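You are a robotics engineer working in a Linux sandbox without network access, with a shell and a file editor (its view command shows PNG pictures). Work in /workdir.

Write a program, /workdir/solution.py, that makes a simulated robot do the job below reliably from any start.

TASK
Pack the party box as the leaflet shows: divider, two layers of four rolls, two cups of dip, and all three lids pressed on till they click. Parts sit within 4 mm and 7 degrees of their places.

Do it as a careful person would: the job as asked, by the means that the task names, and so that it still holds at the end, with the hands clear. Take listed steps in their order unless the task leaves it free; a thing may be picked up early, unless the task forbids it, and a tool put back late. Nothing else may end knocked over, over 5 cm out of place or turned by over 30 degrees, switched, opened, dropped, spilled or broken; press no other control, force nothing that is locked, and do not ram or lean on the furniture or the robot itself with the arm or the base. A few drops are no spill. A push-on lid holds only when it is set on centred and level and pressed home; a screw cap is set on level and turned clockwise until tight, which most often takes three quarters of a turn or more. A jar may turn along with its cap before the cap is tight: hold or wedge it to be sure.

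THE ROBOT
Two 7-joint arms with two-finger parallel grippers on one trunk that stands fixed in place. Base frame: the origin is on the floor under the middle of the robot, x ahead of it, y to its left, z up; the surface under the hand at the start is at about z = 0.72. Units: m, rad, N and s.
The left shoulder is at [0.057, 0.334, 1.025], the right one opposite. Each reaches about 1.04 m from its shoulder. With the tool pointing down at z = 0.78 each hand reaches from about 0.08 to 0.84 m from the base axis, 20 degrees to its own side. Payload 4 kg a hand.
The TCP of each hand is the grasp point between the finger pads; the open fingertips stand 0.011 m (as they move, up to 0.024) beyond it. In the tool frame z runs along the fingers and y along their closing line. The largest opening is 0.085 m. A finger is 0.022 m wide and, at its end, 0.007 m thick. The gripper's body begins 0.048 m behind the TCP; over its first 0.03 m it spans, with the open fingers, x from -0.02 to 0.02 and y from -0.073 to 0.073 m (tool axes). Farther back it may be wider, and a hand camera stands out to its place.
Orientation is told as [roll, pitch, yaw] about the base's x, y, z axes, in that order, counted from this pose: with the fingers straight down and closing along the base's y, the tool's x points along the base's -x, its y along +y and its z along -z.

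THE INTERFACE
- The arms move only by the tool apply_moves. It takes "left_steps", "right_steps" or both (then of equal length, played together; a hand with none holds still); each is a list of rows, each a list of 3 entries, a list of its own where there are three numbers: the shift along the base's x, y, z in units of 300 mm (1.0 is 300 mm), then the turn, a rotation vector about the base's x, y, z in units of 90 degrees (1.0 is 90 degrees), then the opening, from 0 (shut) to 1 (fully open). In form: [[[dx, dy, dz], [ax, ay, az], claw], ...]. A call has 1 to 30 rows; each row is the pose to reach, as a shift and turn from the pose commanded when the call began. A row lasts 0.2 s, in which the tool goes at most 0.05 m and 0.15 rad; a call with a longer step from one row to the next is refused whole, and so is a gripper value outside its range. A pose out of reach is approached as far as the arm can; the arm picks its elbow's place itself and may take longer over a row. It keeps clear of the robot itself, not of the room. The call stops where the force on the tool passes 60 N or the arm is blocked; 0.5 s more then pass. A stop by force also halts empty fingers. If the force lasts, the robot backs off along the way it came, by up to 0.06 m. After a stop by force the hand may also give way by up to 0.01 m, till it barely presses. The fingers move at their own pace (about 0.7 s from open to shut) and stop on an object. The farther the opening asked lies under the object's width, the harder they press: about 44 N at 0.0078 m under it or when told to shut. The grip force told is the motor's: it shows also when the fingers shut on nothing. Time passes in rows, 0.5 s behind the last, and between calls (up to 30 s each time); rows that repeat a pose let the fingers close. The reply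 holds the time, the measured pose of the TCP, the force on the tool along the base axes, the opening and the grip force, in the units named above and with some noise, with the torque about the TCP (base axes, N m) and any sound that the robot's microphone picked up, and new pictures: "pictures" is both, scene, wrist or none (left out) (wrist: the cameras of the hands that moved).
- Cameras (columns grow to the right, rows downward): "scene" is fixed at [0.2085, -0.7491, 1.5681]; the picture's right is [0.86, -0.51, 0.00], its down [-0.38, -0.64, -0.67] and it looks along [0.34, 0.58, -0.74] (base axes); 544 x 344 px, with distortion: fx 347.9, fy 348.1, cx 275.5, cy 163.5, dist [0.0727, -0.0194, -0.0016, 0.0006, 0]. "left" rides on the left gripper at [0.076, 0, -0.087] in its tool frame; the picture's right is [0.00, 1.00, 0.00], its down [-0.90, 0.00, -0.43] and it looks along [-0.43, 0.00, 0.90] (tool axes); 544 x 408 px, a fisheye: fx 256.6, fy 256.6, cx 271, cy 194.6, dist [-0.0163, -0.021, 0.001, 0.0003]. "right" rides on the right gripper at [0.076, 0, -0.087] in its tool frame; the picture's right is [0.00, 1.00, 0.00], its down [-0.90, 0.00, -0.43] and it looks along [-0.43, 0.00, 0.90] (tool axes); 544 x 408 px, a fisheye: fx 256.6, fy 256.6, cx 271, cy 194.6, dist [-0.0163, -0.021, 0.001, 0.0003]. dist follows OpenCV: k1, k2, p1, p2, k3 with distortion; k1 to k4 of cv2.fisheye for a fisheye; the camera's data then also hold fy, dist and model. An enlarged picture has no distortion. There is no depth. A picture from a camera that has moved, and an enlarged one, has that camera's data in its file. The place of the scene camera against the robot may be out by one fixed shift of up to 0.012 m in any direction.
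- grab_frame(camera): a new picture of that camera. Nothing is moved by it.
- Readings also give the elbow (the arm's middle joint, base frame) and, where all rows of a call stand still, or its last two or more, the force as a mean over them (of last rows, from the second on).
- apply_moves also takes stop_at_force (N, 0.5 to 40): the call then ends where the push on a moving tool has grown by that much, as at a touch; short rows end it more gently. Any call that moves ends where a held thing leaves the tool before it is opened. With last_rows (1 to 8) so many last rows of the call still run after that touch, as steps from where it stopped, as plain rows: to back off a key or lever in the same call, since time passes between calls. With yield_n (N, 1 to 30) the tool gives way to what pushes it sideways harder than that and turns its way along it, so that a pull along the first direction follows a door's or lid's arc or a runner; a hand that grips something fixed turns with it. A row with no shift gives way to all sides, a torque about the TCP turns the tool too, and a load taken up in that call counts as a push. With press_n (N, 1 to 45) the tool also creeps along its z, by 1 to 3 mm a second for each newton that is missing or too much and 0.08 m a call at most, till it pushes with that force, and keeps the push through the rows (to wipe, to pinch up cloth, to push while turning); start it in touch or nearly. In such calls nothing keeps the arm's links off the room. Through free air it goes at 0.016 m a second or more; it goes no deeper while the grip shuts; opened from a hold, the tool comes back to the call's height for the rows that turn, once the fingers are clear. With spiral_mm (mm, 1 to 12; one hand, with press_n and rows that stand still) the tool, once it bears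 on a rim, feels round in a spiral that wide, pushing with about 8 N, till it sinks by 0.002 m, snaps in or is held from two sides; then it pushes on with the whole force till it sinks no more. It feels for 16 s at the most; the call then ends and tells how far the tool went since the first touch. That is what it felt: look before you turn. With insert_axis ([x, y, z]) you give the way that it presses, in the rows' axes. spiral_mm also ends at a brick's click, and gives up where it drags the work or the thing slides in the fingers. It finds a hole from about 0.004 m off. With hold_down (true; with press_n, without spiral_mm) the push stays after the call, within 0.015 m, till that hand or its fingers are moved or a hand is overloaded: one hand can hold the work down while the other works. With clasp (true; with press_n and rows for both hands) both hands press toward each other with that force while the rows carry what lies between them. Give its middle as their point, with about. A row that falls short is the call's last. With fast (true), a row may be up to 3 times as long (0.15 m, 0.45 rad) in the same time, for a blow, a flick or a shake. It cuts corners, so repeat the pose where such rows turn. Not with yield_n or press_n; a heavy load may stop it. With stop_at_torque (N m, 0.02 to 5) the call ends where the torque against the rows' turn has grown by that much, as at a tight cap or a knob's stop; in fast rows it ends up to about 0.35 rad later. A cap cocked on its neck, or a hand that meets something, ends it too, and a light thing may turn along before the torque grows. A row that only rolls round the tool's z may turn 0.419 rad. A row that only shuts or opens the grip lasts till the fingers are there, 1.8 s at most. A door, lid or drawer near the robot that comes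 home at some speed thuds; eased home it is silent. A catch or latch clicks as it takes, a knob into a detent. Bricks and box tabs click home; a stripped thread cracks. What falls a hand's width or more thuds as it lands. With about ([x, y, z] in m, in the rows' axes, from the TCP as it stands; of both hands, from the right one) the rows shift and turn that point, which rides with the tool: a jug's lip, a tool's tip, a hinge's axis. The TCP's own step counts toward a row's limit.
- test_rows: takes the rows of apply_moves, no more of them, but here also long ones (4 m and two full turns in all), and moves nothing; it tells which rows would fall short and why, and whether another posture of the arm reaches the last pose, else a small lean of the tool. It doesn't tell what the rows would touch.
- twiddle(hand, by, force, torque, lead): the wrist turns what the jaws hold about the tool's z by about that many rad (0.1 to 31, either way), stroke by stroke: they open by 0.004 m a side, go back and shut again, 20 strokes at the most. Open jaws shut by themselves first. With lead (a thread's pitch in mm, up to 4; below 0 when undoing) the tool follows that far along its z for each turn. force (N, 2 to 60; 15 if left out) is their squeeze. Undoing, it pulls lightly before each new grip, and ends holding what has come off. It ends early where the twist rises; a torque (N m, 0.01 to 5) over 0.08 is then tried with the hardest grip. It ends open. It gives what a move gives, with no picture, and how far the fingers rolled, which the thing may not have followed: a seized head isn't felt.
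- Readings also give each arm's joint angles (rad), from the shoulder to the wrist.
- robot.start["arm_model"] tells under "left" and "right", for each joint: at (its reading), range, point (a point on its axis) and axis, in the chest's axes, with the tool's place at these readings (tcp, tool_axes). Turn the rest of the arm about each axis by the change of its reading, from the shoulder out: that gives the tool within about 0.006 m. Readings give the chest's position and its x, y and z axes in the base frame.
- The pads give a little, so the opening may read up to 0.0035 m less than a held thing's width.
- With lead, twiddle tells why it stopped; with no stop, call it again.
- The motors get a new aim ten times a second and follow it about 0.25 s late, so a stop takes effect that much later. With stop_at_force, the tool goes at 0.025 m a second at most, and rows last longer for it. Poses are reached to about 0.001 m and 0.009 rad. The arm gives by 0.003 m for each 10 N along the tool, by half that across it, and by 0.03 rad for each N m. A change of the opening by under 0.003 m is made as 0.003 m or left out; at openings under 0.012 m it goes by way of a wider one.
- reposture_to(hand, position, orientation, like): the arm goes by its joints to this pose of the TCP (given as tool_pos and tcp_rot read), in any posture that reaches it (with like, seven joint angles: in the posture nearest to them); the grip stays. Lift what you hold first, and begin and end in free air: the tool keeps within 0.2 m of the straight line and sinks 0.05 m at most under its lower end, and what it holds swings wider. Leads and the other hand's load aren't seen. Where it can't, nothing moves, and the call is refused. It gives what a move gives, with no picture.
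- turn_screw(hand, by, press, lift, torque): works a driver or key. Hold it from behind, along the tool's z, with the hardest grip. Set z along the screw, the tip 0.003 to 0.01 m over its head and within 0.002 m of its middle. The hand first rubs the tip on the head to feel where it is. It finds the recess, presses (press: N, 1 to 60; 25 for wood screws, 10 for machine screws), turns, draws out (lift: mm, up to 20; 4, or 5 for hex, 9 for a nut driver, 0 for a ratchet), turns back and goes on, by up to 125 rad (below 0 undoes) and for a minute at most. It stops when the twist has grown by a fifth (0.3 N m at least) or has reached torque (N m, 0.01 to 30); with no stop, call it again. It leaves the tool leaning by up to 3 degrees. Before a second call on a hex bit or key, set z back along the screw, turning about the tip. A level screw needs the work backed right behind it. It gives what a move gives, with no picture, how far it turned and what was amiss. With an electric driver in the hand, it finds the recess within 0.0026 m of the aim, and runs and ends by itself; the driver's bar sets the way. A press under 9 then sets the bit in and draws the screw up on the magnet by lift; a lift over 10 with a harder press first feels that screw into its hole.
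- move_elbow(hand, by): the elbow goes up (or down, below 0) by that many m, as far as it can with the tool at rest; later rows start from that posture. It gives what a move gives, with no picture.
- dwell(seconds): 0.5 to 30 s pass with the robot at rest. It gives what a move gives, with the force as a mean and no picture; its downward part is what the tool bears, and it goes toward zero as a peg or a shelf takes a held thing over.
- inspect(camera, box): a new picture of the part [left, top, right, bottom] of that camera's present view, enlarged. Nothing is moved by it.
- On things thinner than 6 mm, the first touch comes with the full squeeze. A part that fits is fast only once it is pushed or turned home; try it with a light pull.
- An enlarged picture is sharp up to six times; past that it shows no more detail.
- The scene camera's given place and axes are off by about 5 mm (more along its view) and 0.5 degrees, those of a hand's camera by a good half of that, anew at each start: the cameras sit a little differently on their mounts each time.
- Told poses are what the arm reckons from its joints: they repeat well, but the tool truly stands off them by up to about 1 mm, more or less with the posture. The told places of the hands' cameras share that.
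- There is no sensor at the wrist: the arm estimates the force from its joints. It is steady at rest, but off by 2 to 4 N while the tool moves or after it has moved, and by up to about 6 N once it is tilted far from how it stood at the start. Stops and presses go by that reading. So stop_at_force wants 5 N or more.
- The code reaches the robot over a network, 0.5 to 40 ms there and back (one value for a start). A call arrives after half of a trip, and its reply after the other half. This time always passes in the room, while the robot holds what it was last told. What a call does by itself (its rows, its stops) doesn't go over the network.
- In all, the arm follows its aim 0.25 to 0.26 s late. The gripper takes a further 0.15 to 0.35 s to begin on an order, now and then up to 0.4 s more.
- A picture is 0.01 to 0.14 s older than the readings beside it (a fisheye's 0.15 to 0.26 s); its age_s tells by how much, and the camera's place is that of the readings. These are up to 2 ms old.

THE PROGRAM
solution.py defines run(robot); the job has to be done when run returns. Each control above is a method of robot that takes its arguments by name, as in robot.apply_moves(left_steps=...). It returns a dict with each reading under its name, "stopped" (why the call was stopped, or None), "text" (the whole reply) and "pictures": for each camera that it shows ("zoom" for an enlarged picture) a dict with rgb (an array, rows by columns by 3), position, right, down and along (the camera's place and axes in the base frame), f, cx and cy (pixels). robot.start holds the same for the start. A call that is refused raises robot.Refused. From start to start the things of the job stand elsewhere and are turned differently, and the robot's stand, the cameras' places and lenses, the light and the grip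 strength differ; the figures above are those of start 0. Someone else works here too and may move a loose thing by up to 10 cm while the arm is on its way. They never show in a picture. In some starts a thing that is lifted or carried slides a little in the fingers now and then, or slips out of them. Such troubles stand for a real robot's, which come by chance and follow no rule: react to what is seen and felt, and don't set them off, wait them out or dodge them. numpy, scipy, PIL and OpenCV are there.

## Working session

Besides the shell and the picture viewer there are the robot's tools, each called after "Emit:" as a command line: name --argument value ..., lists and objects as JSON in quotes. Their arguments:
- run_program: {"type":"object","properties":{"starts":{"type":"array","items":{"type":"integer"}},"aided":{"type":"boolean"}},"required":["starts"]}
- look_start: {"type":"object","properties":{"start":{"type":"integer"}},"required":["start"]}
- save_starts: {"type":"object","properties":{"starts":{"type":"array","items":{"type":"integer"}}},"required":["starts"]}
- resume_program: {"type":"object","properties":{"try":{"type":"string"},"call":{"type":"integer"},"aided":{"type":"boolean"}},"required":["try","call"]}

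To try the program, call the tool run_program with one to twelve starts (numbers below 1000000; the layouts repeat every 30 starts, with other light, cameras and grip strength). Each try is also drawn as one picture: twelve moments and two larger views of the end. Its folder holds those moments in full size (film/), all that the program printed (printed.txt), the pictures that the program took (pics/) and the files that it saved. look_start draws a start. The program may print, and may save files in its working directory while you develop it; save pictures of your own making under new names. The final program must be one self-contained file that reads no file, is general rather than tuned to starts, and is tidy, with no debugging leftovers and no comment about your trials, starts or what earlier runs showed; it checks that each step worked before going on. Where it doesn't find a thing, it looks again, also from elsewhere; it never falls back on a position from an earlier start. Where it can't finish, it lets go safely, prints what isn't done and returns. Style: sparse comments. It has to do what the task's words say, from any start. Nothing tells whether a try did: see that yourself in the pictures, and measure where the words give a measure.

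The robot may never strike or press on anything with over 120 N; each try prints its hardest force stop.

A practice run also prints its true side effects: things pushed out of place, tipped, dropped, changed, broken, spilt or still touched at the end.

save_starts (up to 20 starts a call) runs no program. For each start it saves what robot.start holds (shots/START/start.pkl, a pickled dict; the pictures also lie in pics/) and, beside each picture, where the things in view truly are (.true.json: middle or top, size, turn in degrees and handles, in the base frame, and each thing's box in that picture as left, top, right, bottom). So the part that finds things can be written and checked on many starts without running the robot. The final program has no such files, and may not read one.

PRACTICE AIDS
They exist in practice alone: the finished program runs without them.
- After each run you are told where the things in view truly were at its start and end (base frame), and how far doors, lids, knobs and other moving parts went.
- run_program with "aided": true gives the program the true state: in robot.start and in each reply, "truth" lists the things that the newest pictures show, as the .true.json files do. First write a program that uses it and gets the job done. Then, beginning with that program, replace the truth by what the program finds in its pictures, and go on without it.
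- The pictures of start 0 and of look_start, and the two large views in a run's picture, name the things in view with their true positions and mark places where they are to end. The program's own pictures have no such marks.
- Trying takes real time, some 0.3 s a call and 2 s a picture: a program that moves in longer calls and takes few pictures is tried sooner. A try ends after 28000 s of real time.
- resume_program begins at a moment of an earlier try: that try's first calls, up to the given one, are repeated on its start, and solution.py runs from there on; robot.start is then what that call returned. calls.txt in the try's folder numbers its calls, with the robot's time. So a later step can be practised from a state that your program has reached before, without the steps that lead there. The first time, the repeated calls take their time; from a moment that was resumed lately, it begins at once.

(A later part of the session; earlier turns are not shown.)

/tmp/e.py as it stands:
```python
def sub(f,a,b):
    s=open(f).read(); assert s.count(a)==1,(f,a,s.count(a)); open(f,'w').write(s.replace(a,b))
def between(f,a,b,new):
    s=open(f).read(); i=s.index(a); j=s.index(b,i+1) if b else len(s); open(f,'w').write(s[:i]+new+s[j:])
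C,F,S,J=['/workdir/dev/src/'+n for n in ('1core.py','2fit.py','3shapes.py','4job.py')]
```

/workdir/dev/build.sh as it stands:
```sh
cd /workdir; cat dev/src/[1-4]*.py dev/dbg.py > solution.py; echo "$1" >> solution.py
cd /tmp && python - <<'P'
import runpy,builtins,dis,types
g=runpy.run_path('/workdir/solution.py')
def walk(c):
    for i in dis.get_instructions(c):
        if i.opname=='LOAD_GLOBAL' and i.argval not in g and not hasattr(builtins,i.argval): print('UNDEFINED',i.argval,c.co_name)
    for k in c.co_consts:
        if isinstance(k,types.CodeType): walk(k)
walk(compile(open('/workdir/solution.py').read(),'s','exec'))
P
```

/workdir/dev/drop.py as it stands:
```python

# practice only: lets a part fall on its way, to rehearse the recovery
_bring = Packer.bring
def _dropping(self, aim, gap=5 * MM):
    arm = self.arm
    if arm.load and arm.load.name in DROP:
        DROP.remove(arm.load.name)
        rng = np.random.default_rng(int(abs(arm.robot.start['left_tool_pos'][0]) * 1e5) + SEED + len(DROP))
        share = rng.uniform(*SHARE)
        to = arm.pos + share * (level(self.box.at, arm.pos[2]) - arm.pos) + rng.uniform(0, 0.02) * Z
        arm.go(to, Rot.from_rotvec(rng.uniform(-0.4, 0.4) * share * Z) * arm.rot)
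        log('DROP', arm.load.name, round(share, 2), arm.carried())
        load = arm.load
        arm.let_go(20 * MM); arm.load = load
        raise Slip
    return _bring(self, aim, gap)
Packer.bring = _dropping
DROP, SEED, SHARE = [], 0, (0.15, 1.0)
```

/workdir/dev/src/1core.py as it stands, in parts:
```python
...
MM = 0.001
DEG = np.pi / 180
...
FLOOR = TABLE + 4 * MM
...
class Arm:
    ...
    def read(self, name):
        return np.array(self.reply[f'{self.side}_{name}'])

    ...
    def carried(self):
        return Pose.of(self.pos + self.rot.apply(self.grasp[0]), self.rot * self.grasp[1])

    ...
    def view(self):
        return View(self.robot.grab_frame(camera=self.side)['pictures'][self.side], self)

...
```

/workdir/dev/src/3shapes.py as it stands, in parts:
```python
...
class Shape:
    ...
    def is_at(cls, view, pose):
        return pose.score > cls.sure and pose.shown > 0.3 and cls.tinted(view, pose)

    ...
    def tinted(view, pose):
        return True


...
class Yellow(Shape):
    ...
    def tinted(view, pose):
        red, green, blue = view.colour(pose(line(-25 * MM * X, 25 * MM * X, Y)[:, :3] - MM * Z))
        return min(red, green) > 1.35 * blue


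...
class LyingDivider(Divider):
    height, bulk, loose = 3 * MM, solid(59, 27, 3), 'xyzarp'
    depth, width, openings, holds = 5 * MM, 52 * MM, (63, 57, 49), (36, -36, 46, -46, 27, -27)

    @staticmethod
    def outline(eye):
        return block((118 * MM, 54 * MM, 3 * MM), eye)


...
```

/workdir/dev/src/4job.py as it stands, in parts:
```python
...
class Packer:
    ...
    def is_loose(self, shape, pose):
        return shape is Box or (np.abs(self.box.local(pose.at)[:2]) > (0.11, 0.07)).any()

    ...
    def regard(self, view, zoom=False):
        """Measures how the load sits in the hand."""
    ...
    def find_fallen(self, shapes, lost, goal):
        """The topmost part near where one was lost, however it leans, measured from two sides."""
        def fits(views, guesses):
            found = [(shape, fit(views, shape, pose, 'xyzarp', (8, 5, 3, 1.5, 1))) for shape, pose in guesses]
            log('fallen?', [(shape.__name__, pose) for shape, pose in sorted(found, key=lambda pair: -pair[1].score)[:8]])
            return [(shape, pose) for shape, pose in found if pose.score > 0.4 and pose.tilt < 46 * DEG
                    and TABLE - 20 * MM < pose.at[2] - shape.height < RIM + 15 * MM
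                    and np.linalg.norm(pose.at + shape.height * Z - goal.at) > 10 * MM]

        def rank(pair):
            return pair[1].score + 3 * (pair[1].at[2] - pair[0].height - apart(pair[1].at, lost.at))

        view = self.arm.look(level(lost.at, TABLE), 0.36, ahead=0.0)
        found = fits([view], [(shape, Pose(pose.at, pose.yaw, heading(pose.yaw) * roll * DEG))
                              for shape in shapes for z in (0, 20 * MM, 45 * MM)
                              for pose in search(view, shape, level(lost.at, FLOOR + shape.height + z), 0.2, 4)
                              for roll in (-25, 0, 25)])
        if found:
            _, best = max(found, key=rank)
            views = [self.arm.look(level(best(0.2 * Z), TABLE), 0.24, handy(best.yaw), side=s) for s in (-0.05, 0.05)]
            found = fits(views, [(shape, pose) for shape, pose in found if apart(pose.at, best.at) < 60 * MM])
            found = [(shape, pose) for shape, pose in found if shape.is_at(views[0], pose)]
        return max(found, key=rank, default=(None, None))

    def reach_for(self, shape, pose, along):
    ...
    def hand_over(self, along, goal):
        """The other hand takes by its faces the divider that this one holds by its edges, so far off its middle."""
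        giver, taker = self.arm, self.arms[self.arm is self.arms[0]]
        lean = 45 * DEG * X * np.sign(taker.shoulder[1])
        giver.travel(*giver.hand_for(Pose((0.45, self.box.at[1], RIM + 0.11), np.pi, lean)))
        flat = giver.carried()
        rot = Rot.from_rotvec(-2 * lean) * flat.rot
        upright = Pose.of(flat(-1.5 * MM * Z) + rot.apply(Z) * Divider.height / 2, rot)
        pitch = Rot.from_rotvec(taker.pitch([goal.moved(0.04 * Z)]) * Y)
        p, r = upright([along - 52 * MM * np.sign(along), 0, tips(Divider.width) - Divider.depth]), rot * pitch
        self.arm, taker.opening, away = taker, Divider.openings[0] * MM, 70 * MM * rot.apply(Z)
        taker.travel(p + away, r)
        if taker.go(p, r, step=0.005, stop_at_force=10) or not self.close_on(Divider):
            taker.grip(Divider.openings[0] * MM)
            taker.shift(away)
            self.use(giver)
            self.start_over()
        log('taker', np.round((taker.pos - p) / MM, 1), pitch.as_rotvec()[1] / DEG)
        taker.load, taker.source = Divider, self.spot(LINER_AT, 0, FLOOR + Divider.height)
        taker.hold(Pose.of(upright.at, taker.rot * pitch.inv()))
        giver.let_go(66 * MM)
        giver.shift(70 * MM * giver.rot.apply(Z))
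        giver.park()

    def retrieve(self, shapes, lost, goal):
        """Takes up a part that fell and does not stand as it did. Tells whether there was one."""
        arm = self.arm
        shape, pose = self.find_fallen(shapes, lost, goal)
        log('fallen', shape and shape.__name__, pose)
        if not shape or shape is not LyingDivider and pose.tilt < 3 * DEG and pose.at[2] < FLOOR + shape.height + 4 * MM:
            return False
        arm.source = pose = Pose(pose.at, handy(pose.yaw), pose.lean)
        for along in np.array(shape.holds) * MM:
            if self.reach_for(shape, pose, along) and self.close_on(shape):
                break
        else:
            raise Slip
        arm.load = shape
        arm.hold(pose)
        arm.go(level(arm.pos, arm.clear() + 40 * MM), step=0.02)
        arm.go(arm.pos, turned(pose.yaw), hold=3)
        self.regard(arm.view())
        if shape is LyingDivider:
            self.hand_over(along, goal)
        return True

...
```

```bash
cd /workdir; grep "fallen?" runs/081_start13/log.txt | tail -2 | cut -c1-600; grep "fallen?" runs/081_start14/log.txt | tail -2 | cut -c1-600; grep -h "SHORT\|STOP" runs/081_start14/log.txt | cut -c1-200 | head -5; cat > /tmp/ed5.py <<'E'
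exec(open('/tmp/e.py').read())
sub(S,"(36, -36, 46, -46, 27, -27)","(46, -46, 36, -36, 27, -27)")
sub(J,"along - 52 * MM * np.sign(along)","along - 46 * MM * np.sign(along)")
sub(J,'''np.pi, lean)))
        flat = giver.carried()''','''np.pi, lean)), hold=3)
        self.regard(giver.view())
        flat = giver.carried()''')
sub(J,'''        if not shape or shape is not LyingDivider and pose.tilt < 3 * DEG and pose.at[2] < FLOOR + shape.height + 4 * MM:
            return False
''','''        if shape is None:
            return False
        stands = shape is not LyingDivider and pose.tilt < 3 * DEG and pose.at[2] < FLOOR + shape.height + 4 * MM
        if stands and self.is_loose(shape, pose):
            return False
''')
E
python /tmp/ed5.py
```

```text
089 fallen? [('Divider', [522.7 -96.9 776.2 a88.2 l-0.0,1.3 s1.00]), ('Divider', [522.7 -96.9 776.2 a88.2 l-0.0,1.3 s1.00]), ('Divider', [546.4 33.5 868.5 a185.0 l20.8,7.3 s0.89]), ('Divider', [544.7 67.3 868.8 a185.0 l27.3,7.3 s0.82]), ('Divider', [522.4 -85.9 835.8 a88.1 l-0.0,0.5 s0.81]), ('Divider', [546.4 33.3 868.7 a184.9 l20.9,7.2 s0.81]), ('Divider', [545.2 37.7 861.9 a185.2 l20.5,7.3 s0.78]), ('Divider', [522.0 -104.9 815.1 a88.3 l0.0,0.7 s0.74])]
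091 fallen? [('Divider', [522.0 -96.8 778.0 a88.3 l-0.7,18.0 s0.73]), ('Divider', [522.0 -96.8 778.0 a88.3 l-0.7,18.0 s0.73]), ('Divider', [522.0 -96.8 778.0 a88.3 l-0.7,18.0 s0.73]), ('Divider', [522.0 -96.7 779.1 a88.0 l0.2,-1.2 s0.67]), ('Divider', [522.0 -96.7 779.1 a88.0 l0.2,-1.2 s0.67]), ('Divider', [513.5 -90.5 814.9 a88.0 l-0.4,-3.7 s0.53]), ('Divider', [513.5 -90.5 814.9 a88.0 l-0.3,-3.7 s0.53]), ('Divider', [516.6 -93.2 763.4 a87.9 l-0.1,-23.3 s0.50])]
033 fallen? [('Divider', [584.1 -215.5 793.1 a86.3 l28.5,-1.2 s1.00]), ('Divider', [584.1 -215.5 793.2 a86.3 l28.5,-1.2 s1.00]), ('Divider', [584.7 -211.5 792.0 a85.8 l22.3,-0.7 s0.99]), ('Divider', [582.7 -193.2 775.2 a84.2 l-14.6,-10.1 s0.97]), ('Divider', [584.9 -207.8 793.7 a85.4 l16.8,-0.3 s0.95]), ('Divider', [587.2 -214.5 764.1 a85.0 l14.5,0.8 s0.91]), ('Divider', [594.1 -59.7 867.6 a1.8 l19.3,6.0 s0.91]), ('Divider', [580.6 -196.6 799.5 a84.2 l-14.9,-9.3 s0.90])]
035 fallen? [('Divider', [582.9 -214.8 802.2 a86.5 l29.7,-1.7 s1.00]), ('Divider', [583.0 -214.7 802.2 a86.4 l29.7,-1.7 s1.00]), ('Divider', [583.0 -214.7 802.2 a86.5 l29.7,-1.7 s1.00]), ('Divider', [582.9 -214.7 802.2 a86.5 l29.7,-1.7 s1.00]), ('Divider', [582.9 -214.8 802.2 a86.5 l29.7,-1.7 s1.00]), ('Divider', [582.9 -214.7 802.2 a86.5 l29.7,-1.7 s1.00]), ('Divider', [584.5 -203.3 784.6 a85.3 l0.9,-1.0 s0.59]), ('Divider', [585.3 -190.9 777.6 a85.3 l-16.5,0.2 s0.58])]
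023 STOP stopped in row 12 (left hand): the force on the tool changed by as much as was asked; the commanded pose now l
025 STOP stopped in row 13 (left hand): the force on the tool changed by as much as was asked; the commanded pose now l
027 STOP stopped in row 13 (left hand): the force on the tool changed by as much as was asked; the commanded pose now l
029 STOP stopped in row 13 (left hand): the force on the tool changed by as much as was asked; the commanded pose now l
031 STOP stopped in row 17 (left hand): the force on the tool changed by as much as was asked; the commanded pose now l
```

```bash
cd /workdir; cat > /tmp/ed6.py <<'E'
exec(open('/tmp/e.py').read())
sub(J,'''            found = [(shape, pose) for shape, pose in found if shape.is_at(views[0], pose)]
''','''            found = [(shape, pose) for shape, pose in found
                     if pose.score > 0.6 and pose.shown > 0.3 and any(shape.tinted(view, pose) for view in views)]
''')
E
python /tmp/ed6.py; bash dev/build.sh "$(cat dev/drop.py)
DROP=['divider','liner']; SEED=5; SHARE=(0.1,0.55); SKIP=('cup','box lid','roll','even','liner 2')"
```

```text
(no output)
```

Emit:
run_program --starts '[13,16,18,19,20,21]' --aided true

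```text
start 13: the program ran to its end; ended at 260 s after 157 calls; force stops 0; side effects: none; picture: runs/082_start13/film.png
truly, at the start (base frame, m): party box middle [0.52, -0.136, 0.751], turned -92.0 degrees; divider middle [0.455, -0.537, 0.751], turned -90.0 degrees; fluted liner middle [0.618, -0.345, 0.737], turned -90.0 degrees; fried party roll middle [0.605, 0.277, 0.734], turned 3.0 degrees; fried party roll middle [0.608, 0.222, 0.734], turned 3.0 degrees; fried party roll middle [0.611, 0.167, 0.734], turned 3.0 degrees; fried party roll middle [0.614, 0.112, 0.734], turned 3.0 degrees; fluted liner middle [0.618, -0.495, 0.737], turned -90.0 degrees; fried party roll middle [0.498, 0.271, 0.734], turned 3.0 degrees; fried party roll middle [0.501, 0.216, 0.734], turned 3.0 degrees; fried party roll middle [0.504, 0.161, 0.734], turned 3.0 degrees; fried party roll middle [0.507, 0.106, 0.734], turned 3.0 degrees; dip cup middle [0.407, 0.26, 0.742], turned -87.0 degrees; dip cup middle [0.411, 0.187, 0.742], turned -87.0 degrees; cup lid middle [0.415, 0.114, 0.728], turned -87.0 degrees; cup lid middle [0.419, 0.041, 0.728], turned -87.0 degrees
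truly, at the end (base frame, m): party box middle [0.521, -0.136, 0.751], turned -92.0 degrees; divider middle [0.519, -0.171, 0.751], turned -92.0 degrees; fluted liner middle [0.618, -0.345, 0.737], turned -90.0 degrees; fried party roll middle [0.605, 0.277, 0.734], turned 3.0 degrees; fried party roll middle [0.608, 0.222, 0.734], turned 3.0 degrees; fried party roll middle [0.611, 0.167, 0.734], turned 3.0 degrees; fried party roll middle [0.614, 0.112, 0.734], turned 3.0 degrees; fluted liner middle [0.522, -0.101, 0.737], turned -92.0 degrees; fried party roll middle [0.498, 0.271, 0.734], turned 3.0 degrees; fried party roll middle [0.501, 0.216, 0.734], turned 3.0 degrees; fried party roll middle [0.504, 0.161, 0.734], turned 3.0 degrees; fried party roll middle [0.507, 0.106, 0.734], turned 3.0 degrees; dip cup middle [0.407, 0.26, 0.742], turned -87.0 degrees; dip cup middle [0.411, 0.187, 0.742], turned -87.0 degrees; cup lid middle [0.415, 0.114, 0.728], turned -87.0 degrees; cup lid middle [0.419, 0.041, 0.728], turned -87.0 degrees
The divider slipped from the hand.
The liner slipped from the hand.
The box is packed and all three lids clicked.

start 16: the program ran to its end; ended at 264 s after 157 calls; force stops 0; side effects: none; picture: runs/082_start16/film.png
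truly, at the start (base frame, m): party box middle [0.476, -0.184, 0.751], turned -94.0 degrees; divider middle [0.405, -0.587, 0.751], turned -90.0 degrees; fluted liner middle [0.568, -0.395, 0.737], turned -90.0 degrees; fried party roll middle [0.567, 0.225, 0.734], turned 0.0 degrees; fried party roll middle [0.567, 0.17, 0.734], turned 0.0 degrees; fried party roll middle [0.567, 0.115, 0.734], turned 0.0 degrees; fried party roll middle [0.567, 0.06, 0.734], turned 0.0 degrees; fluted liner middle [0.568, -0.545, 0.737], turned -90.0 degrees; fried party roll middle [0.46, 0.225, 0.734], turned 0.0 degrees; fried party roll middle [0.46, 0.17, 0.734], turned 0.0 degrees; fried party roll middle [0.46, 0.115, 0.734], turned 0.0 degrees; fried party roll middle [0.46, 0.06, 0.734], turned 0.0 degrees; dip cup middle [0.368, 0.219, 0.742], turned -90.0 degrees; dip cup middle [0.368, 0.146, 0.742], turned -90.0 degrees; cup lid middle [0.368, 0.073, 0.728], turned -90.0 degrees; cup lid middle [0.368, 0.0, 0.728], turned -90.0 degrees
truly, at the end (base frame, m): party box middle [0.477, -0.184, 0.751], turned -94.0 degrees; divider middle [0.475, -0.219, 0.751], turned -94.0 degrees; fluted liner middle [0.48, -0.149, 0.737], turned -94.0 degrees; fried party roll middle [0.567, 0.225, 0.734], turned 0.0 degrees; fried party roll middle [0.567, 0.17, 0.734], turned 0.0 degrees; fried party roll middle [0.567, 0.115, 0.734], turned 0.0 degrees; fried party roll middle [0.567, 0.06, 0.734], turned 0.0 degrees; fluted liner middle [0.568, -0.545, 0.737], turned -90.0 degrees; fried party roll middle [0.46, 0.225, 0.734], turned 0.0 degrees; fried party roll middle [0.46, 0.17, 0.734], turned 0.0 degrees; fried party roll middle [0.46, 0.115, 0.734], turned 0.0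 degrees; fried party roll middle [0.46, 0.06, 0.734], turned 0.0 degrees; dip cup middle [0.368, 0.219, 0.742], turned -90.0 degrees; dip cup middle [0.368, 0.146, 0.742], turned -90.0 degrees; cup lid middle [0.368, 0.073, 0.728], turned -90.0 degrees; cup lid middle [0.368, 0.0, 0.728], turned -90.0 degrees
The divider slipped from the hand.
The liner slipped from the hand.
The box is packed and all three lids clicked.

start 18: the program ran to its end; ended at 106 s after 56 calls; force stops 0; side effects: none; picture: runs/082_start18/film.png
truly, at the start (base frame, m): party box middle [0.485, -0.18, 0.751], turned -90.0 degrees; divider middle [0.395, -0.576, 0.751], turned -93.0 degrees; fluted liner middle [0.568, -0.392, 0.737], turned -93.0 degrees; fried party roll middle [0.567, 0.225, 0.734], turned 0.0 degrees; fried party roll middle [0.567, 0.17, 0.734], turned 0.0 degrees; fried party roll middle [0.567, 0.115, 0.734], turned 0.0 degrees; fried party roll middle [0.567, 0.06, 0.734], turned 0.0 degrees; fluted liner middle [0.56, -0.542, 0.737], turned -93.0 degrees; fried party roll middle [0.46, 0.225, 0.734], turned 0.0 degrees; fried party roll middle [0.46, 0.17, 0.734], turned 0.0 degrees; fried party roll middle [0.46, 0.115, 0.734], turned 0.0 degrees; fried party roll middle [0.46, 0.06, 0.734], turned 0.0 degrees; dip cup middle [0.368, 0.219, 0.742], turned -90.0 degrees; dip cup middle [0.368, 0.146, 0.742], turned -90.0 degrees; cup lid middle [0.368, 0.073, 0.728], turned -90.0 degrees; cup lid middle [0.368, 0.0, 0.728], turned -90.0 degrees
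truly, at the end (base frame, m): party box middle [0.485, -0.18, 0.751], turned -90.0 degrees; divider middle [0.458, -0.401, 0.746], turned -3.0 degrees; fluted liner middle [0.568, -0.392, 0.737], turned -93.0 degrees; fried party roll middle [0.567, 0.225, 0.734], turned 0.0 degrees; fried party roll middle [0.567, 0.17, 0.734], turned 0.0 degrees; fried party roll middle [0.567, 0.115, 0.734], turned 0.0 degrees; fried party roll middle [0.567, 0.06, 0.734], turned 0.0 degrees; fluted liner middle [0.56, -0.542, 0.737], turned -93.0 degrees; fried party roll middle [0.46, 0.225, 0.734], turned 0.0 degrees; fried party roll middle [0.46, 0.17, 0.734], turned 0.0 degrees; fried party roll middle [0.46, 0.115, 0.734], turned 0.0 degrees; fried party roll middle [0.46, 0.06, 0.734], turned 0.0 degrees; dip cup middle [0.368, 0.219, 0.742], turned -90.0 degrees; dip cup middle [0.368, 0.146, 0.742], turned -90.0 degrees; cup lid middle [0.368, 0.073, 0.728], turned -90.0 degrees; cup lid middle [0.368, 0.0, 0.728], turned -90.0 degrees
The divider slipped from the hand.
Stopped: the right arm was stopped in row 3 (right hand): the held thing left the tool; the commanded pose is now the measured one. Not done: divider, liner 1, roll 1 of layer 1, roll 2 of layer 1, roll 3 of layer 1, roll 4 of layer 1, evening out layer 1, liner 2, roll 1 of layer 2, roll 2 of layer 2, roll 3 of layer 2, roll 4 of layer 2, evening out layer 2, cup 1, cup 2, cup lid 1, cup lid 2, box lid

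start 19: the program ran to its end; ended at 697 s after 337 calls; force stops 0; side effects: none; picture: runs/082_start19/film.png
truly, at the start (base frame, m): party box middle [0.385, -0.18, 0.751], turned -90.0 degrees; divider middle [0.305, -0.587, 0.751], turned -90.0 degrees; fluted liner middle [0.468, -0.395, 0.737], turned -90.0 degrees; fried party roll middle [0.474, 0.227, 0.734], turned -1.0 degrees; fried party roll middle [0.473, 0.172, 0.734], turned -1.0 degrees; fried party roll middle [0.472, 0.117, 0.734], turned -1.0 degrees; fried party roll middle [0.471, 0.062, 0.734], turned -1.0 degrees; fluted liner middle [0.468, -0.545, 0.737], turned -90.0 degrees; fried party roll middle [0.367, 0.228, 0.734], turned -1.0 degrees; fried party roll middle [0.366, 0.173, 0.734], turned -1.0 degrees; fried party roll middle [0.365, 0.118, 0.734], turned -1.0 degrees; fried party roll middle [0.364, 0.063, 0.734], turned -1.0 degrees; dip cup middle [0.275, 0.224, 0.742], turned -91.0 degrees; dip cup middle [0.274, 0.151, 0.742], turned -91.0 degrees; cup lid middle [0.273, 0.078, 0.728], turned -91.0 degrees; cup lid middle [0.271, 0.005, 0.728], turned -91.0 degrees
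truly, at the end (base frame, m): party box middle [0.385, -0.18, 0.751], turned -90.0 degrees; divider middle [0.388, -0.456, 0.732], turned 180.0 degrees; fluted liner middle [0.471, -0.395, 0.737], turned -90.0 degrees; fried party roll middle [0.474, 0.227, 0.734], turned -1.0 degrees; fried party roll middle [0.473, 0.172, 0.734], turned -1.0 degrees; fried party roll middle [0.472, 0.117, 0.734], turned -1.0 degrees; fried party roll middle [0.471, 0.062, 0.734], turned -1.0 degrees; fluted liner middle [0.47, -0.545, 0.737], turned -91.0 degrees; fried party roll middle [0.367, 0.228, 0.734], turned -1.0 degrees; fried party roll middle [0.366, 0.173, 0.734], turned -1.0 degrees; fried party roll middle [0.365, 0.118, 0.734], turned -1.0 degrees; fried party roll middle [0.364, 0.063, 0.734], turned -1.0 degrees; dip cup middle [0.275, 0.224, 0.742], turned -91.0 degrees; dip cup middle [0.274, 0.151, 0.742], turned -91.0 degrees; cup lid middle [0.273, 0.078, 0.728], turned -91.0 degrees; cup lid middle [0.271, 0.005, 0.728], turned -91.0 degrees
The divider slipped from the hand.
The divider has to be taken anew.
The divider has to be taken anew.
The divider has to be taken anew.
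The divider has to be taken anew.
The divider has to be taken anew.
The divider has to be taken anew.
The divider has to be taken anew.
The divider has to be taken anew.
The divider has to be taken anew.
Stopped: the divider could not be put in its place. Not done: divider, liner 1, roll 1 of layer 1, roll 2 of layer 1, roll 3 of layer 1, roll 4 of layer 1, evening out layer 1, liner 2, roll 1 of layer 2, roll 2 of layer 2, roll 3 of layer 2, roll 4 of layer 2, evening out layer 2, cup 1, cup 2, cup lid 1, cup lid 2, box lid

start 20: the program ran to its end; ended at 281 s after 173 calls; force stops 0; side effects: none; picture: runs/082_start20/film.png
truly, at the start (base frame, m): party box middle [0.535, -0.23, 0.751], turned -90.0 degrees; divider middle [0.444, -0.623, 0.751], turned -94.0 degrees; fluted liner middle [0.619, -0.442, 0.737], turned -94.0 degrees; fried party roll middle [0.617, 0.175, 0.734], turned 0.0 degrees; fried party roll middle [0.617, 0.12, 0.734], turned 0.0 degrees; fried party roll middle [0.617, 0.065, 0.734], turned 0.0 degrees; fried party roll middle [0.617, 0.01, 0.734], turned 0.0 degrees; fluted liner middle [0.61, -0.591, 0.737], turned -94.0 degrees; fried party roll middle [0.51, 0.175, 0.734], turned 0.0 degrees; fried party roll middle [0.51, 0.12, 0.734], turned 0.0 degrees; fried party roll middle [0.51, 0.065, 0.734], turned 0.0 degrees; fried party roll middle [0.51, 0.01, 0.734], turned 0.0 degrees; dip cup middle [0.418, 0.169, 0.742], turned -90.0 degrees; dip cup middle [0.418, 0.096, 0.742], turned -90.0 degrees; cup lid middle [0.418, 0.023, 0.728], turned -90.0 degrees; cup lid middle [0.418, -0.05, 0.728], turned -90.0 degrees
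truly, at the end (base frame, m): party box middle [0.535, -0.229, 0.751], turned -90.0 degrees; divider middle [0.535, -0.264, 0.751], turned -90.0 degrees; fluted liner middle [0.535, -0.194, 0.737], turned -90.0 degrees; fried party roll middle [0.617, 0.175, 0.734], turned 0.0 degrees; fried party roll middle [0.617, 0.12, 0.734], turned 0.0 degrees; fried party roll middle [0.617, 0.065, 0.734], turned 0.0 degrees; fried party roll middle [0.617, 0.01, 0.734], turned 0.0 degrees; fluted liner middle [0.61, -0.594, 0.737], turned -92.0 degrees; fried party roll middle [0.51, 0.175, 0.734], turned 0.0 degrees; fried party roll middle [0.51, 0.12, 0.734], turned 0.0 degrees; fried party roll middle [0.51, 0.065, 0.734], turned 0.0 degrees; fried party roll middle [0.51, 0.01, 0.734], turned 0.0 degrees; dip cup middle [0.418, 0.169, 0.742], turned -90.0 degrees; dip cup middle [0.418, 0.096, 0.742], turned -90.0 degrees; cup lid middle [0.418, 0.023, 0.728], turned -90.0 degrees; cup lid middle [0.418, -0.05, 0.728], turned -90.0 degrees
The divider slipped from the hand.
The liner slipped from the hand.
The box is packed and all three lids clicked.

start 21: the program ran to its end; ended at 259 s after 158 calls; force stops 0; side effects: none; picture: runs/082_start21/film.png
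truly, at the start (base frame, m): party box middle [0.457, -0.192, 0.751], turned -90.0 degrees; divider middle [0.405, -0.587, 0.751], turned -90.0 degrees; fluted liner middle [0.568, -0.395, 0.737], turned -90.0 degrees; fried party roll middle [0.56, 0.231, 0.734], turned 0.0 degrees; fried party roll middle [0.56, 0.176, 0.734], turned 0.0 degrees; fried party roll middle [0.56, 0.121, 0.734], turned 0.0 degrees; fried party roll middle [0.559, 0.066, 0.734], turned 0.0 degrees; fluted liner middle [0.568, -0.545, 0.737], turned -90.0 degrees; fried party roll middle [0.453, 0.232, 0.734], turned 0.0 degrees; fried party roll middle [0.453, 0.177, 0.734], turned 0.0 degrees; fried party roll middle [0.453, 0.122, 0.734], turned 0.0 degrees; fried party roll middle [0.452, 0.067, 0.734], turned 0.0 degrees; dip cup middle [0.361, 0.227, 0.742], turned -90.0 degrees; dip cup middle [0.361, 0.154, 0.742], turned -90.0 degrees; cup lid middle [0.36, 0.081, 0.728], turned -90.0 degrees; cup lid middle [0.36, 0.008, 0.728], turned -90.0 degrees
truly, at the end (base frame, m): party box middle [0.458, -0.191, 0.751], turned -90.0 degrees; divider middle [0.458, -0.226, 0.751], turned -91.0 degrees; fluted liner middle [0.568, -0.395, 0.737], turned -90.0 degrees; fried party roll middle [0.56, 0.231, 0.734], turned 0.0 degrees; fried party roll middle [0.56, 0.176, 0.734], turned 0.0 degrees; fried party roll middle [0.56, 0.121, 0.734], turned 0.0 degrees; fried party roll middle [0.559, 0.066, 0.734], turned 0.0 degrees; fluted liner middle [0.458, -0.157, 0.737], turned -90.0 degrees; fried party roll middle [0.453, 0.232, 0.734], turned 0.0 degrees; fried party roll middle [0.453, 0.177, 0.734], turned 0.0 degrees; fried party roll middle [0.453, 0.122, 0.734], turned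 0.0 degrees; fried party roll middle [0.452, 0.067, 0.734], turned 0.0 degrees; dip cup middle [0.361, 0.227, 0.742], turned -90.0 degrees; dip cup middle [0.361, 0.154, 0.742], turned -90.0 degrees; cup lid middle [0.36, 0.081, 0.728], turned -90.0 degrees; cup lid middle [0.36, 0.008, 0.728], turned -90.0 degrees
The divider slipped from the hand.
The liner slipped from the hand.
The box is packed and all three lids clicked.
```

```bash
cd /workdir; ls; wc -l dev/src/*; cat /tmp/e.py; cat dev/build.sh; cat dev/drop.py
```

```text
__pycache__
dev
pics
runs
shots
solution.py
start0
  342 dev/src/1core.py
  175 dev/src/2fit.py
  222 dev/src/3shapes.py
  846 dev/src/4job.py
 1585 total
def sub(f,a,b):
    s=open(f).read(); assert s.count(a)==1,(f,a,s.count(a)); open(f,'w').write(s.replace(a,b))
def between(f,a,b,new):
    s=open(f).read(); i=s.index(a); j=s.index(b,i+1) if b else len(s); open(f,'w').write(s[:i]+new+s[j:])
C,F,S,J=['/workdir/dev/src/'+n for n in ('1core.py','2fit.py','3shapes.py','4job.py')]
cd /workdir; cat dev/src/[1-4]*.py dev/dbg.py > solution.py; echo "$1" >> solution.py
cd /tmp && python - <<'P'
import runpy,builtins,dis,types
g=runpy.run_path('/workdir/solution.py')
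def walk(c):
    for i in dis.get_instructions(c):
        if i.opname=='LOAD_GLOBAL' and i.argval not in g and not hasattr(builtins,i.argval): print('UNDEFINED',i.argval,c.co_name)
    for k in c.co_consts:
        if isinstance(k,types.CodeType): walk(k)
walk(compile(open('/workdir/solution.py').read(),'s','exec'))
P

# practice only: lets a part fall on its way, to rehearse the recovery
_bring = Packer.bring
def _dropping(self, aim, gap=5 * MM):
    arm = self.arm
    if arm.load and arm.load.name in DROP:
        DROP.remove(arm.load.name)
        rng = np.random.default_rng(int(abs(arm.robot.start['left_tool_pos'][0]) * 1e5) + SEED + len(DROP))
        share = rng.uniform(*SHARE)
        to = arm.pos + share * (level(self.box.at, arm.pos[2]) - arm.pos) + rng.uniform(0, 0.02) * Z
        arm.go(to, Rot.from_rotvec(rng.uniform(-0.4, 0.4) * share * Z) * arm.rot)
        log('DROP', arm.load.name, round(share, 2), arm.carried())
        load = arm.load
        arm.let_go(20 * MM); arm.load = load
        raise Slip
    return _bring(self, aim, gap)
Packer.bring = _dropping
DROP, SEED, SHARE = [], 0, (0.15, 1.0)
```

```bash
cd /workdir; cat dev/src/1core.py
```

```text
"""Packs the party box in the leaflet's order, measuring everything with the hand cameras."""
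import cv2
import numpy as np
from scipy.fft import fft2, ifft2
from scipy.ndimage import gaussian_filter, gaussian_filter1d, map_coordinates, maximum_filter
from scipy.optimize import least_squares
from scipy.spatial.transform import Rotation as Rot

MM = 0.001
DEG = np.pi / 180
X, Y, Z = np.eye(3)

TABLE = 0.72
FLOOR = TABLE + 4 * MM
RIM = TABLE + 62 * MM

FULL = 85.3 * MM
WRIST = 0.309
NEAREST, REACH = 0.28, 0.72
CAMERA = np.array([0.076, 0, -0.087])
MOUNT_PLAY = np.r_[14 * MM, 14 * MM, 25 * MM, np.full(3, 2 * DEG)]
DOWN = Rot.from_euler('y', np.pi)


class Trouble(Exception):
    """The job cannot go on."""


class Missing(Trouble):
    """A part is not to be seen in the box."""


class Slip(Exception):
    """The part is no longer in the hand."""


def unit(v):
    return v / np.linalg.norm(v, axis=-1, keepdims=True)


def heading(angle):
    return np.array([np.cos(angle), np.sin(angle), 0])


def wrap(angle, period=np.pi):
    return (angle + period / 2) % period - period / 2


def level(point, z):
    return np.array([point[0], point[1], z])


def apart(a, b):
    return np.hypot(a[0] - b[0], a[1] - b[1])


def tips(opening):
    """How far the fingertips stand beyond the TCP."""
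    return np.sqrt(0.0575 ** 2 - (0.037 - (FULL - opening) / 2) ** 2) - 0.033


def turned(yaw, lean=(0, 0, 0)):
    return Rot.from_rotvec(lean) * Rot.from_rotvec(yaw * Z)


def handy(yaw):
    """This yaw or its opposite, whichever keeps the hand's camera off the robot's side."""
    return 160 * DEG + wrap(yaw - 160 * DEG)


class Pose:
    """Place of a thing: position, yaw, and a lean about the base's x and y."""

    def __init__(self, at, yaw=0.0, lean=(0.0, 0.0, 0.0)):
        self.at, self.yaw, self.lean = np.array(at, float), yaw, np.array(lean, float)
        self.score = self.shown = 0.0
        self.rot = turned(yaw, lean)
        self.tilt = np.linalg.norm(lean)

    merit = property(lambda self: self.score ** 2 * self.shown)

    @classmethod
    def of(cls, at, rot):
        up = rot.apply(Z)
        axis = np.cross(Z, up)
        lean = axis * np.arccos(np.clip(up[2], -1, 1)) / max(np.linalg.norm(axis), 1e-12)
        return cls(at, (Rot.from_rotvec(-lean) * rot).as_rotvec()[2], lean)

    def __call__(self, local):
        return self.at + self.rot.apply(local)

    def local(self, point):
        return self.rot.inv().apply(point - self.at)

    def moved(self, by):
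        return Pose(self.at + by, self.yaw, self.lean)


class View:
    """A picture with its camera, corrected for the way the camera sits on its mount."""

    def __init__(self, picture, arm):
        self.picture = picture
        self.rgb = picture['rgb'].astype(np.float32)
        u, _, vt = np.linalg.svd(np.array([picture['right'], picture['down'], picture['along']]).T)
        self.told_axes = u @ vt
        self.focal = np.array([picture['f'], picture.get('fy', picture['f'])])
        self.centre = np.array([picture['cx'], picture['cy']]) - 0.5
        self.fisheye = picture.get('model') == 'fisheye'
        self.hand, self.opening = Pose.of(arm.pos, arm.rot), arm.width
        self.load = arm.load and (arm.carried(), arm.load.bulk)
        self.mount(arm.mount)

    def mount(self, error):
        self.eye = self.picture['position'] + self.told_axes @ error[:3]
        self.axes = self.told_axes @ Rot.from_rotvec(error[3:]).as_matrix()

    def project(self, points):
        c = (points - self.eye) @ self.axes
        if not self.fisheye:
            return c[..., :2] / np.maximum(c[..., 2:], 1e-6) * self.focal + self.centre
        r = np.maximum(np.linalg.norm(c[..., :2], axis=-1, keepdims=True), 1e-9)
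        t = np.arctan2(r, c[..., 2:])
        return c[..., :2] / r * t * np.polyval(np.r_[self.picture['dist'][::-1], 1], t * t) * self.focal + self.centre

    def pixel(self, points):
        return np.median(np.linalg.norm(points - self.eye, axis=-1)) / self.focal[0]

    def hides(self, frame, blocks, points):
        eye, ray = frame.local(self.eye), (points - self.eye) @ frame.rot.as_matrix() + 1e-9
        hidden = False
        for low, high in blocks:
            a, b = (low - eye) / ray, (high - eye) / ray
            enter, leave = np.minimum(a, b).max(-1), np.maximum(a, b).min(-1)
            hidden = hidden | (enter < leave) & (0 < leave) & (leave < 0.97)
        return hidden

    def sees(self, points):
        """Whether points lie in the picture and not behind the hand or its load."""
        uv = self.project(points)
        rows, cols = self.rgb.shape[:2]
        ok = (uv > 3).all(-1) & (uv[..., 0] < cols - 4) & (uv[..., 1] < rows - 4)
        ok &= unit(points - self.eye) @ self.axes[:, 2] > np.cos(60 * DEG)
        w, t = self.opening / 2, -tips(self.opening)
        blocks = [((-0.038, -0.045, 0.06), (0.04, 0.045, 0.3)), ((-0.02, -0.075, 0.048), (0.02, 0.075, 0.08))]
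        for s in (-1, 1):
            blocks += [((-0.0125, s * (w - 0.001), t - 0.001), (0.0125, s * (w + 0.015), t + 0.039)),
                       ((-0.02, s * min(w + 0.002, 0.02), t + 0.038), (0.02, s * (w + 0.036), 0.05))]
        ok &= ~self.hides(self.hand, blocks, points)
        if self.load:
            ok &= ~self.hides(*self.load, points)
        return ok

    def sample(self, image, points):
        uv = self.project(points)
        return map_coordinates(image, [uv[..., 1], uv[..., 0]], order=1, mode='nearest')

    def colour(self, points):
        """The median shares of red, green and blue at these points."""
        rgb = np.stack([self.sample(self.rgb[..., i], points) for i in range(3)], -1)
        return np.median(rgb / (rgb.sum(-1, keepdims=True) + 15), 0)


PARKS = {side: (np.array([0.48, y, 1.28]), turned(np.pi, -40 * DEG * Y))
         for side, y in (('left', 0.36), ('right', -0.5))}


class Arm:
    def __init__(self, robot, side):
        self.robot, self.side, self.reply = robot, side, robot.start
        self.model = robot.start['arm_model'][side]
        self.chest = np.array(robot.start['chest position'])
        self.shoulder = self.chest + self.model['point'][1]
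        self.mount = np.zeros(6)
        self.opening = FULL
        self.load = self.grasp = self.source = None
        self.clicks = 0

    def read(self, name):
        return np.array(self.reply[f'{self.side}_{name}'])

    pos = property(lambda self: self.read('tool_pos'))
    rot = property(lambda self: Rot.from_euler('xyz', self.read('tcp_rot')))
    width = property(lambda self: float(self.read('gripper_width')))
    squeeze = property(lambda self: float(self.read('gripper_force')))

    def tool_at(self, joints):
        p, r = np.array(self.model['tcp']), Rot.from_matrix(np.array(self.model['tool_axes']).T)
        for i in range(6, -1, -1):
            turn = Rot.from_rotvec(np.array(self.model['axis'][i]) * (joints[i] - self.model['at'][i]))
            p, r = self.model['point'][i] + turn.apply(p - self.model['point'][i]), turn * r
        return p + self.chest, r * DOWN.inv()

    def stretch(self, p, r):
        return np.linalg.norm(p + WRIST * r.apply(Z) - self.shoulder)

    def strain(self, targets, pitch=0.0, margin=0.0):
        """By how much the worst of these poses is too far from the shoulder, or too near."""
        spans = [self.stretch(t.at, t.rot * Rot.from_rotvec(pitch * Y)) for t in targets]
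        return max(max(spans) - REACH + margin, NEAREST + margin - min(spans), 0)

    def pitch(self, targets):
        """The least turn about the closing line with which the hand reaches all these poses."""
        return min(np.arange(-24, 25, 2) * DEG, key=lambda angle: 100 * self.strain(targets, angle) + abs(angle))

    def posture(self, p, r):
        """Goes to a pose with the elbow up and the wrist in the middle of its range."""
        def miss(joints):
            a, b = self.tool_at(joints)
            return np.r_[a - p, 0.3 * (b * r.inv()).as_rotvec(), 0.002 * joints[2]]
        like = least_squares(miss, [0, 0.6, 0, 1.4, 0, 1.1, 0]).x
        self.raise_elbow()
        log('posture', self.side, self.read('joint angles'), self.read('elbow'))
        self.reply = self.robot.reposture_to(hand=self.side, position=[float(a) for a in p],
                                             orientation=r.as_euler('xyz').tolist(), like=like.tolist())
        log('posture', self.side, self.read('joint angles'), self.read('elbow'), np.round(like, 2), self.reply['stopped'])
        self.unhindered()

    def unhindered(self):
        if self.reply['stopped']:
            raise Trouble(f'the {self.side} arm was {self.reply["stopped"]}')

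    def raise_elbow(self):
        """Keeps the elbow up, away from whatever stands beside the table."""
        axis = unit(self.pos + WRIST * self.rot.apply(Z) - self.shoulder)
        out = self.read('elbow') - self.shoulder
        out -= (out @ axis) * axis
        sag = np.linalg.norm(out) * np.hypot(*axis[:2]) - out[2]
        if sag > 10 * MM:
            self.reply = self.robot.move_elbow(hand=self.side, by=float(sag))
            log('  elbow', self.side, round(sag / MM), self.read('joint angles'), self.reply['stopped'])

    def play(self, rows, **options):
        """Plays (shift, turn) rows; tells why they were stopped, if they were."""
        claw = float(np.clip(self.opening / FULL, 0, 1))
        steps = [[(np.asarray(d) / 0.3).tolist(), (np.asarray(t) / (np.pi / 2)).tolist(), claw] for d, t in rows]
        self.reply = self.robot.apply_moves(**{self.side + '_steps': steps}, **options)
        stopped = self.reply['stopped']
        self.clicks += any(word in str(self.reply.get('heard')) for word in ('snap', 'click'))
        log('HEARD', self.reply['heard']) if self.reply.get('heard') else None
        log('STOP', stopped[:110]) if stopped else None
        if stopped and self.load and 'left the tool' in stopped:
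            raise Slip
        return stopped

    def shift(self, by, turn=(0, 0, 0), step=0.035, hold=0, **options):
        by, turn = np.asarray(by, float), np.asarray(turn, float)
        count = int(max(1, np.ceil(np.linalg.norm(by) / step), np.ceil(np.linalg.norm(turn) / 0.14)))
        while count:
            part = min(count, 30 - hold)
            rows = [(by * (i + 1) / count, turn * (i + 1) / count) for i in range(part)]
            by, turn, count = by - rows[-1][0], turn - rows[-1][1], count - part
            stopped = self.play(rows + rows[-1:] * (0 if count else hold), **options)
            if stopped:
                return stopped
        return None

    def go(self, p, r=None, **options):
        if r is None:
            return self.shift(p - self.pos, **options)
        return self.shift(p - self.pos, (r * self.rot.inv()).as_rotvec(), **options)

    def travel(self, p, r, hold=0):
        """Moves in free air: up first, or down last."""
        if self.pos[2] < self.clear() - 3 * MM:
            self.free(level(self.pos, self.clear()), self.rot)
        self.raise_elbow()
        if p[2] < self.clear() - 3 * MM:
            self.free(level(p, self.clear()), r)
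        self.free(p, r, hold)

    def free(self, p, r, hold=0):
        self.go(p, r, hold=hold)
        self.unhindered()
        log('SHORT', self.side, np.round((p - self.pos) / MM), round((r * self.rot.inv()).magnitude() / DEG), self.reply['text'][-200:]) if np.linalg.norm(p - self.pos) > 6 * MM or (r * self.rot.inv()).magnitude() > 3 * DEG else None

    def clear(self):
        """The height of the TCP at which the hand and its load pass over everything."""
        below = self.pos[2] - self.carried().at[2] + self.load.height if self.load else 0
        return RIM + max(50 * MM, below + 14 * MM)

    def settle(self, p, r, within=0.5 * MM, pivot=(0, 0, 0)):
        """Homes in on a pose, judged at a pivot of the hand. Tiny steps are ignored by the arm unless it hops."""
        for _ in range(20):
            miss = p + r.apply(pivot) - self.pos - self.rot.apply(pivot)
            twist = (r * self.rot.inv()).as_rotvec()
            leaning = np.hypot(*twist[:2]) > 0.6 * DEG
            if np.hypot(*miss[:2]) < within and abs(miss[2]) < 0.7 * MM and abs(twist[2]) < within * 10 and not leaning:
                return
            step = miss * (1.0 if np.linalg.norm(miss) > MM else 0.4)
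            turn = twist * (0.7 * leaning, 0.7 * leaning, 0.7)
            back = 0.8 * DEG * Z * (abs(twist[2]) >= within * 10)
            self.play([(step + 2 * MM * Z, turn - back), (step, turn)])

    def wait(self, rows=1, **options):
        return self.play([(np.zeros(3), np.zeros(3))] * rows, **options)

    def grip(self, opening):
        self.opening = opening
        self.wait()

    def hold(self, pose):
        self.grasp = self.rot.inv().apply(pose.at - self.pos), self.rot.inv() * pose.rot

    def carried(self):
        return Pose.of(self.pos + self.rot.apply(self.grasp[0]), self.rot * self.grasp[1])

    def hand_for(self, goal):
        """The pose of the hand at which its load is at the goal."""
        r = goal.rot * self.grasp[1].inv()
        return goal.at - r.apply(self.grasp[0]), r

    def let_go(self, opening):
        self.load = None
        self.grip(opening)

    def park(self):
        self.travel(level(self.pos, max(self.pos[2], RIM + 0.15)), self.rot)
        self.travel(*PARKS[self.side])

    def look(self, point, height, yaw=np.pi, ahead=0.03, side=0.0, tilt=0.0):
        """A picture from above a point, leaning as far as the reach demands."""
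        axis = np.cross(Z, unit(level(self.shoulder - point, 0)))
        for lean in np.arange(0, 46, 3) * DEG:
            r = Rot.from_rotvec(axis * lean) * turned(yaw, -tilt * Y)
            p = point + (r * DOWN).apply(np.array([ahead, side, -height]) - CAMERA)
            p[2] = max(p[2], self.clear() - 10 * MM + 0.05 * lean)
            if self.stretch(p, r) < REACH:
                break
        self.travel(p, r, hold=4)
        return self.view()

    def view(self):
        return View(self.robot.grab_frame(camera=self.side)['pictures'][self.side], self)

    def zoom(self, wide, points):
        """An enlarged picture of these points, from the pose at which `wide` was taken."""
        uv = wide.project(points)
        middle, half = (uv.min(0) + uv.max(0)) / 2, max(np.ptp(uv, axis=0).max() / 2, 20)
        size = np.array(wide.rgb.shape[1::-1]) - 1
        box = np.r_[np.clip(middle - half, 0, size - 20), np.clip(middle + half, 20, size)]
        return View(self.robot.inspect(camera=self.side, box=[int(a) for a in box])['pictures']['zoom'], self)
```

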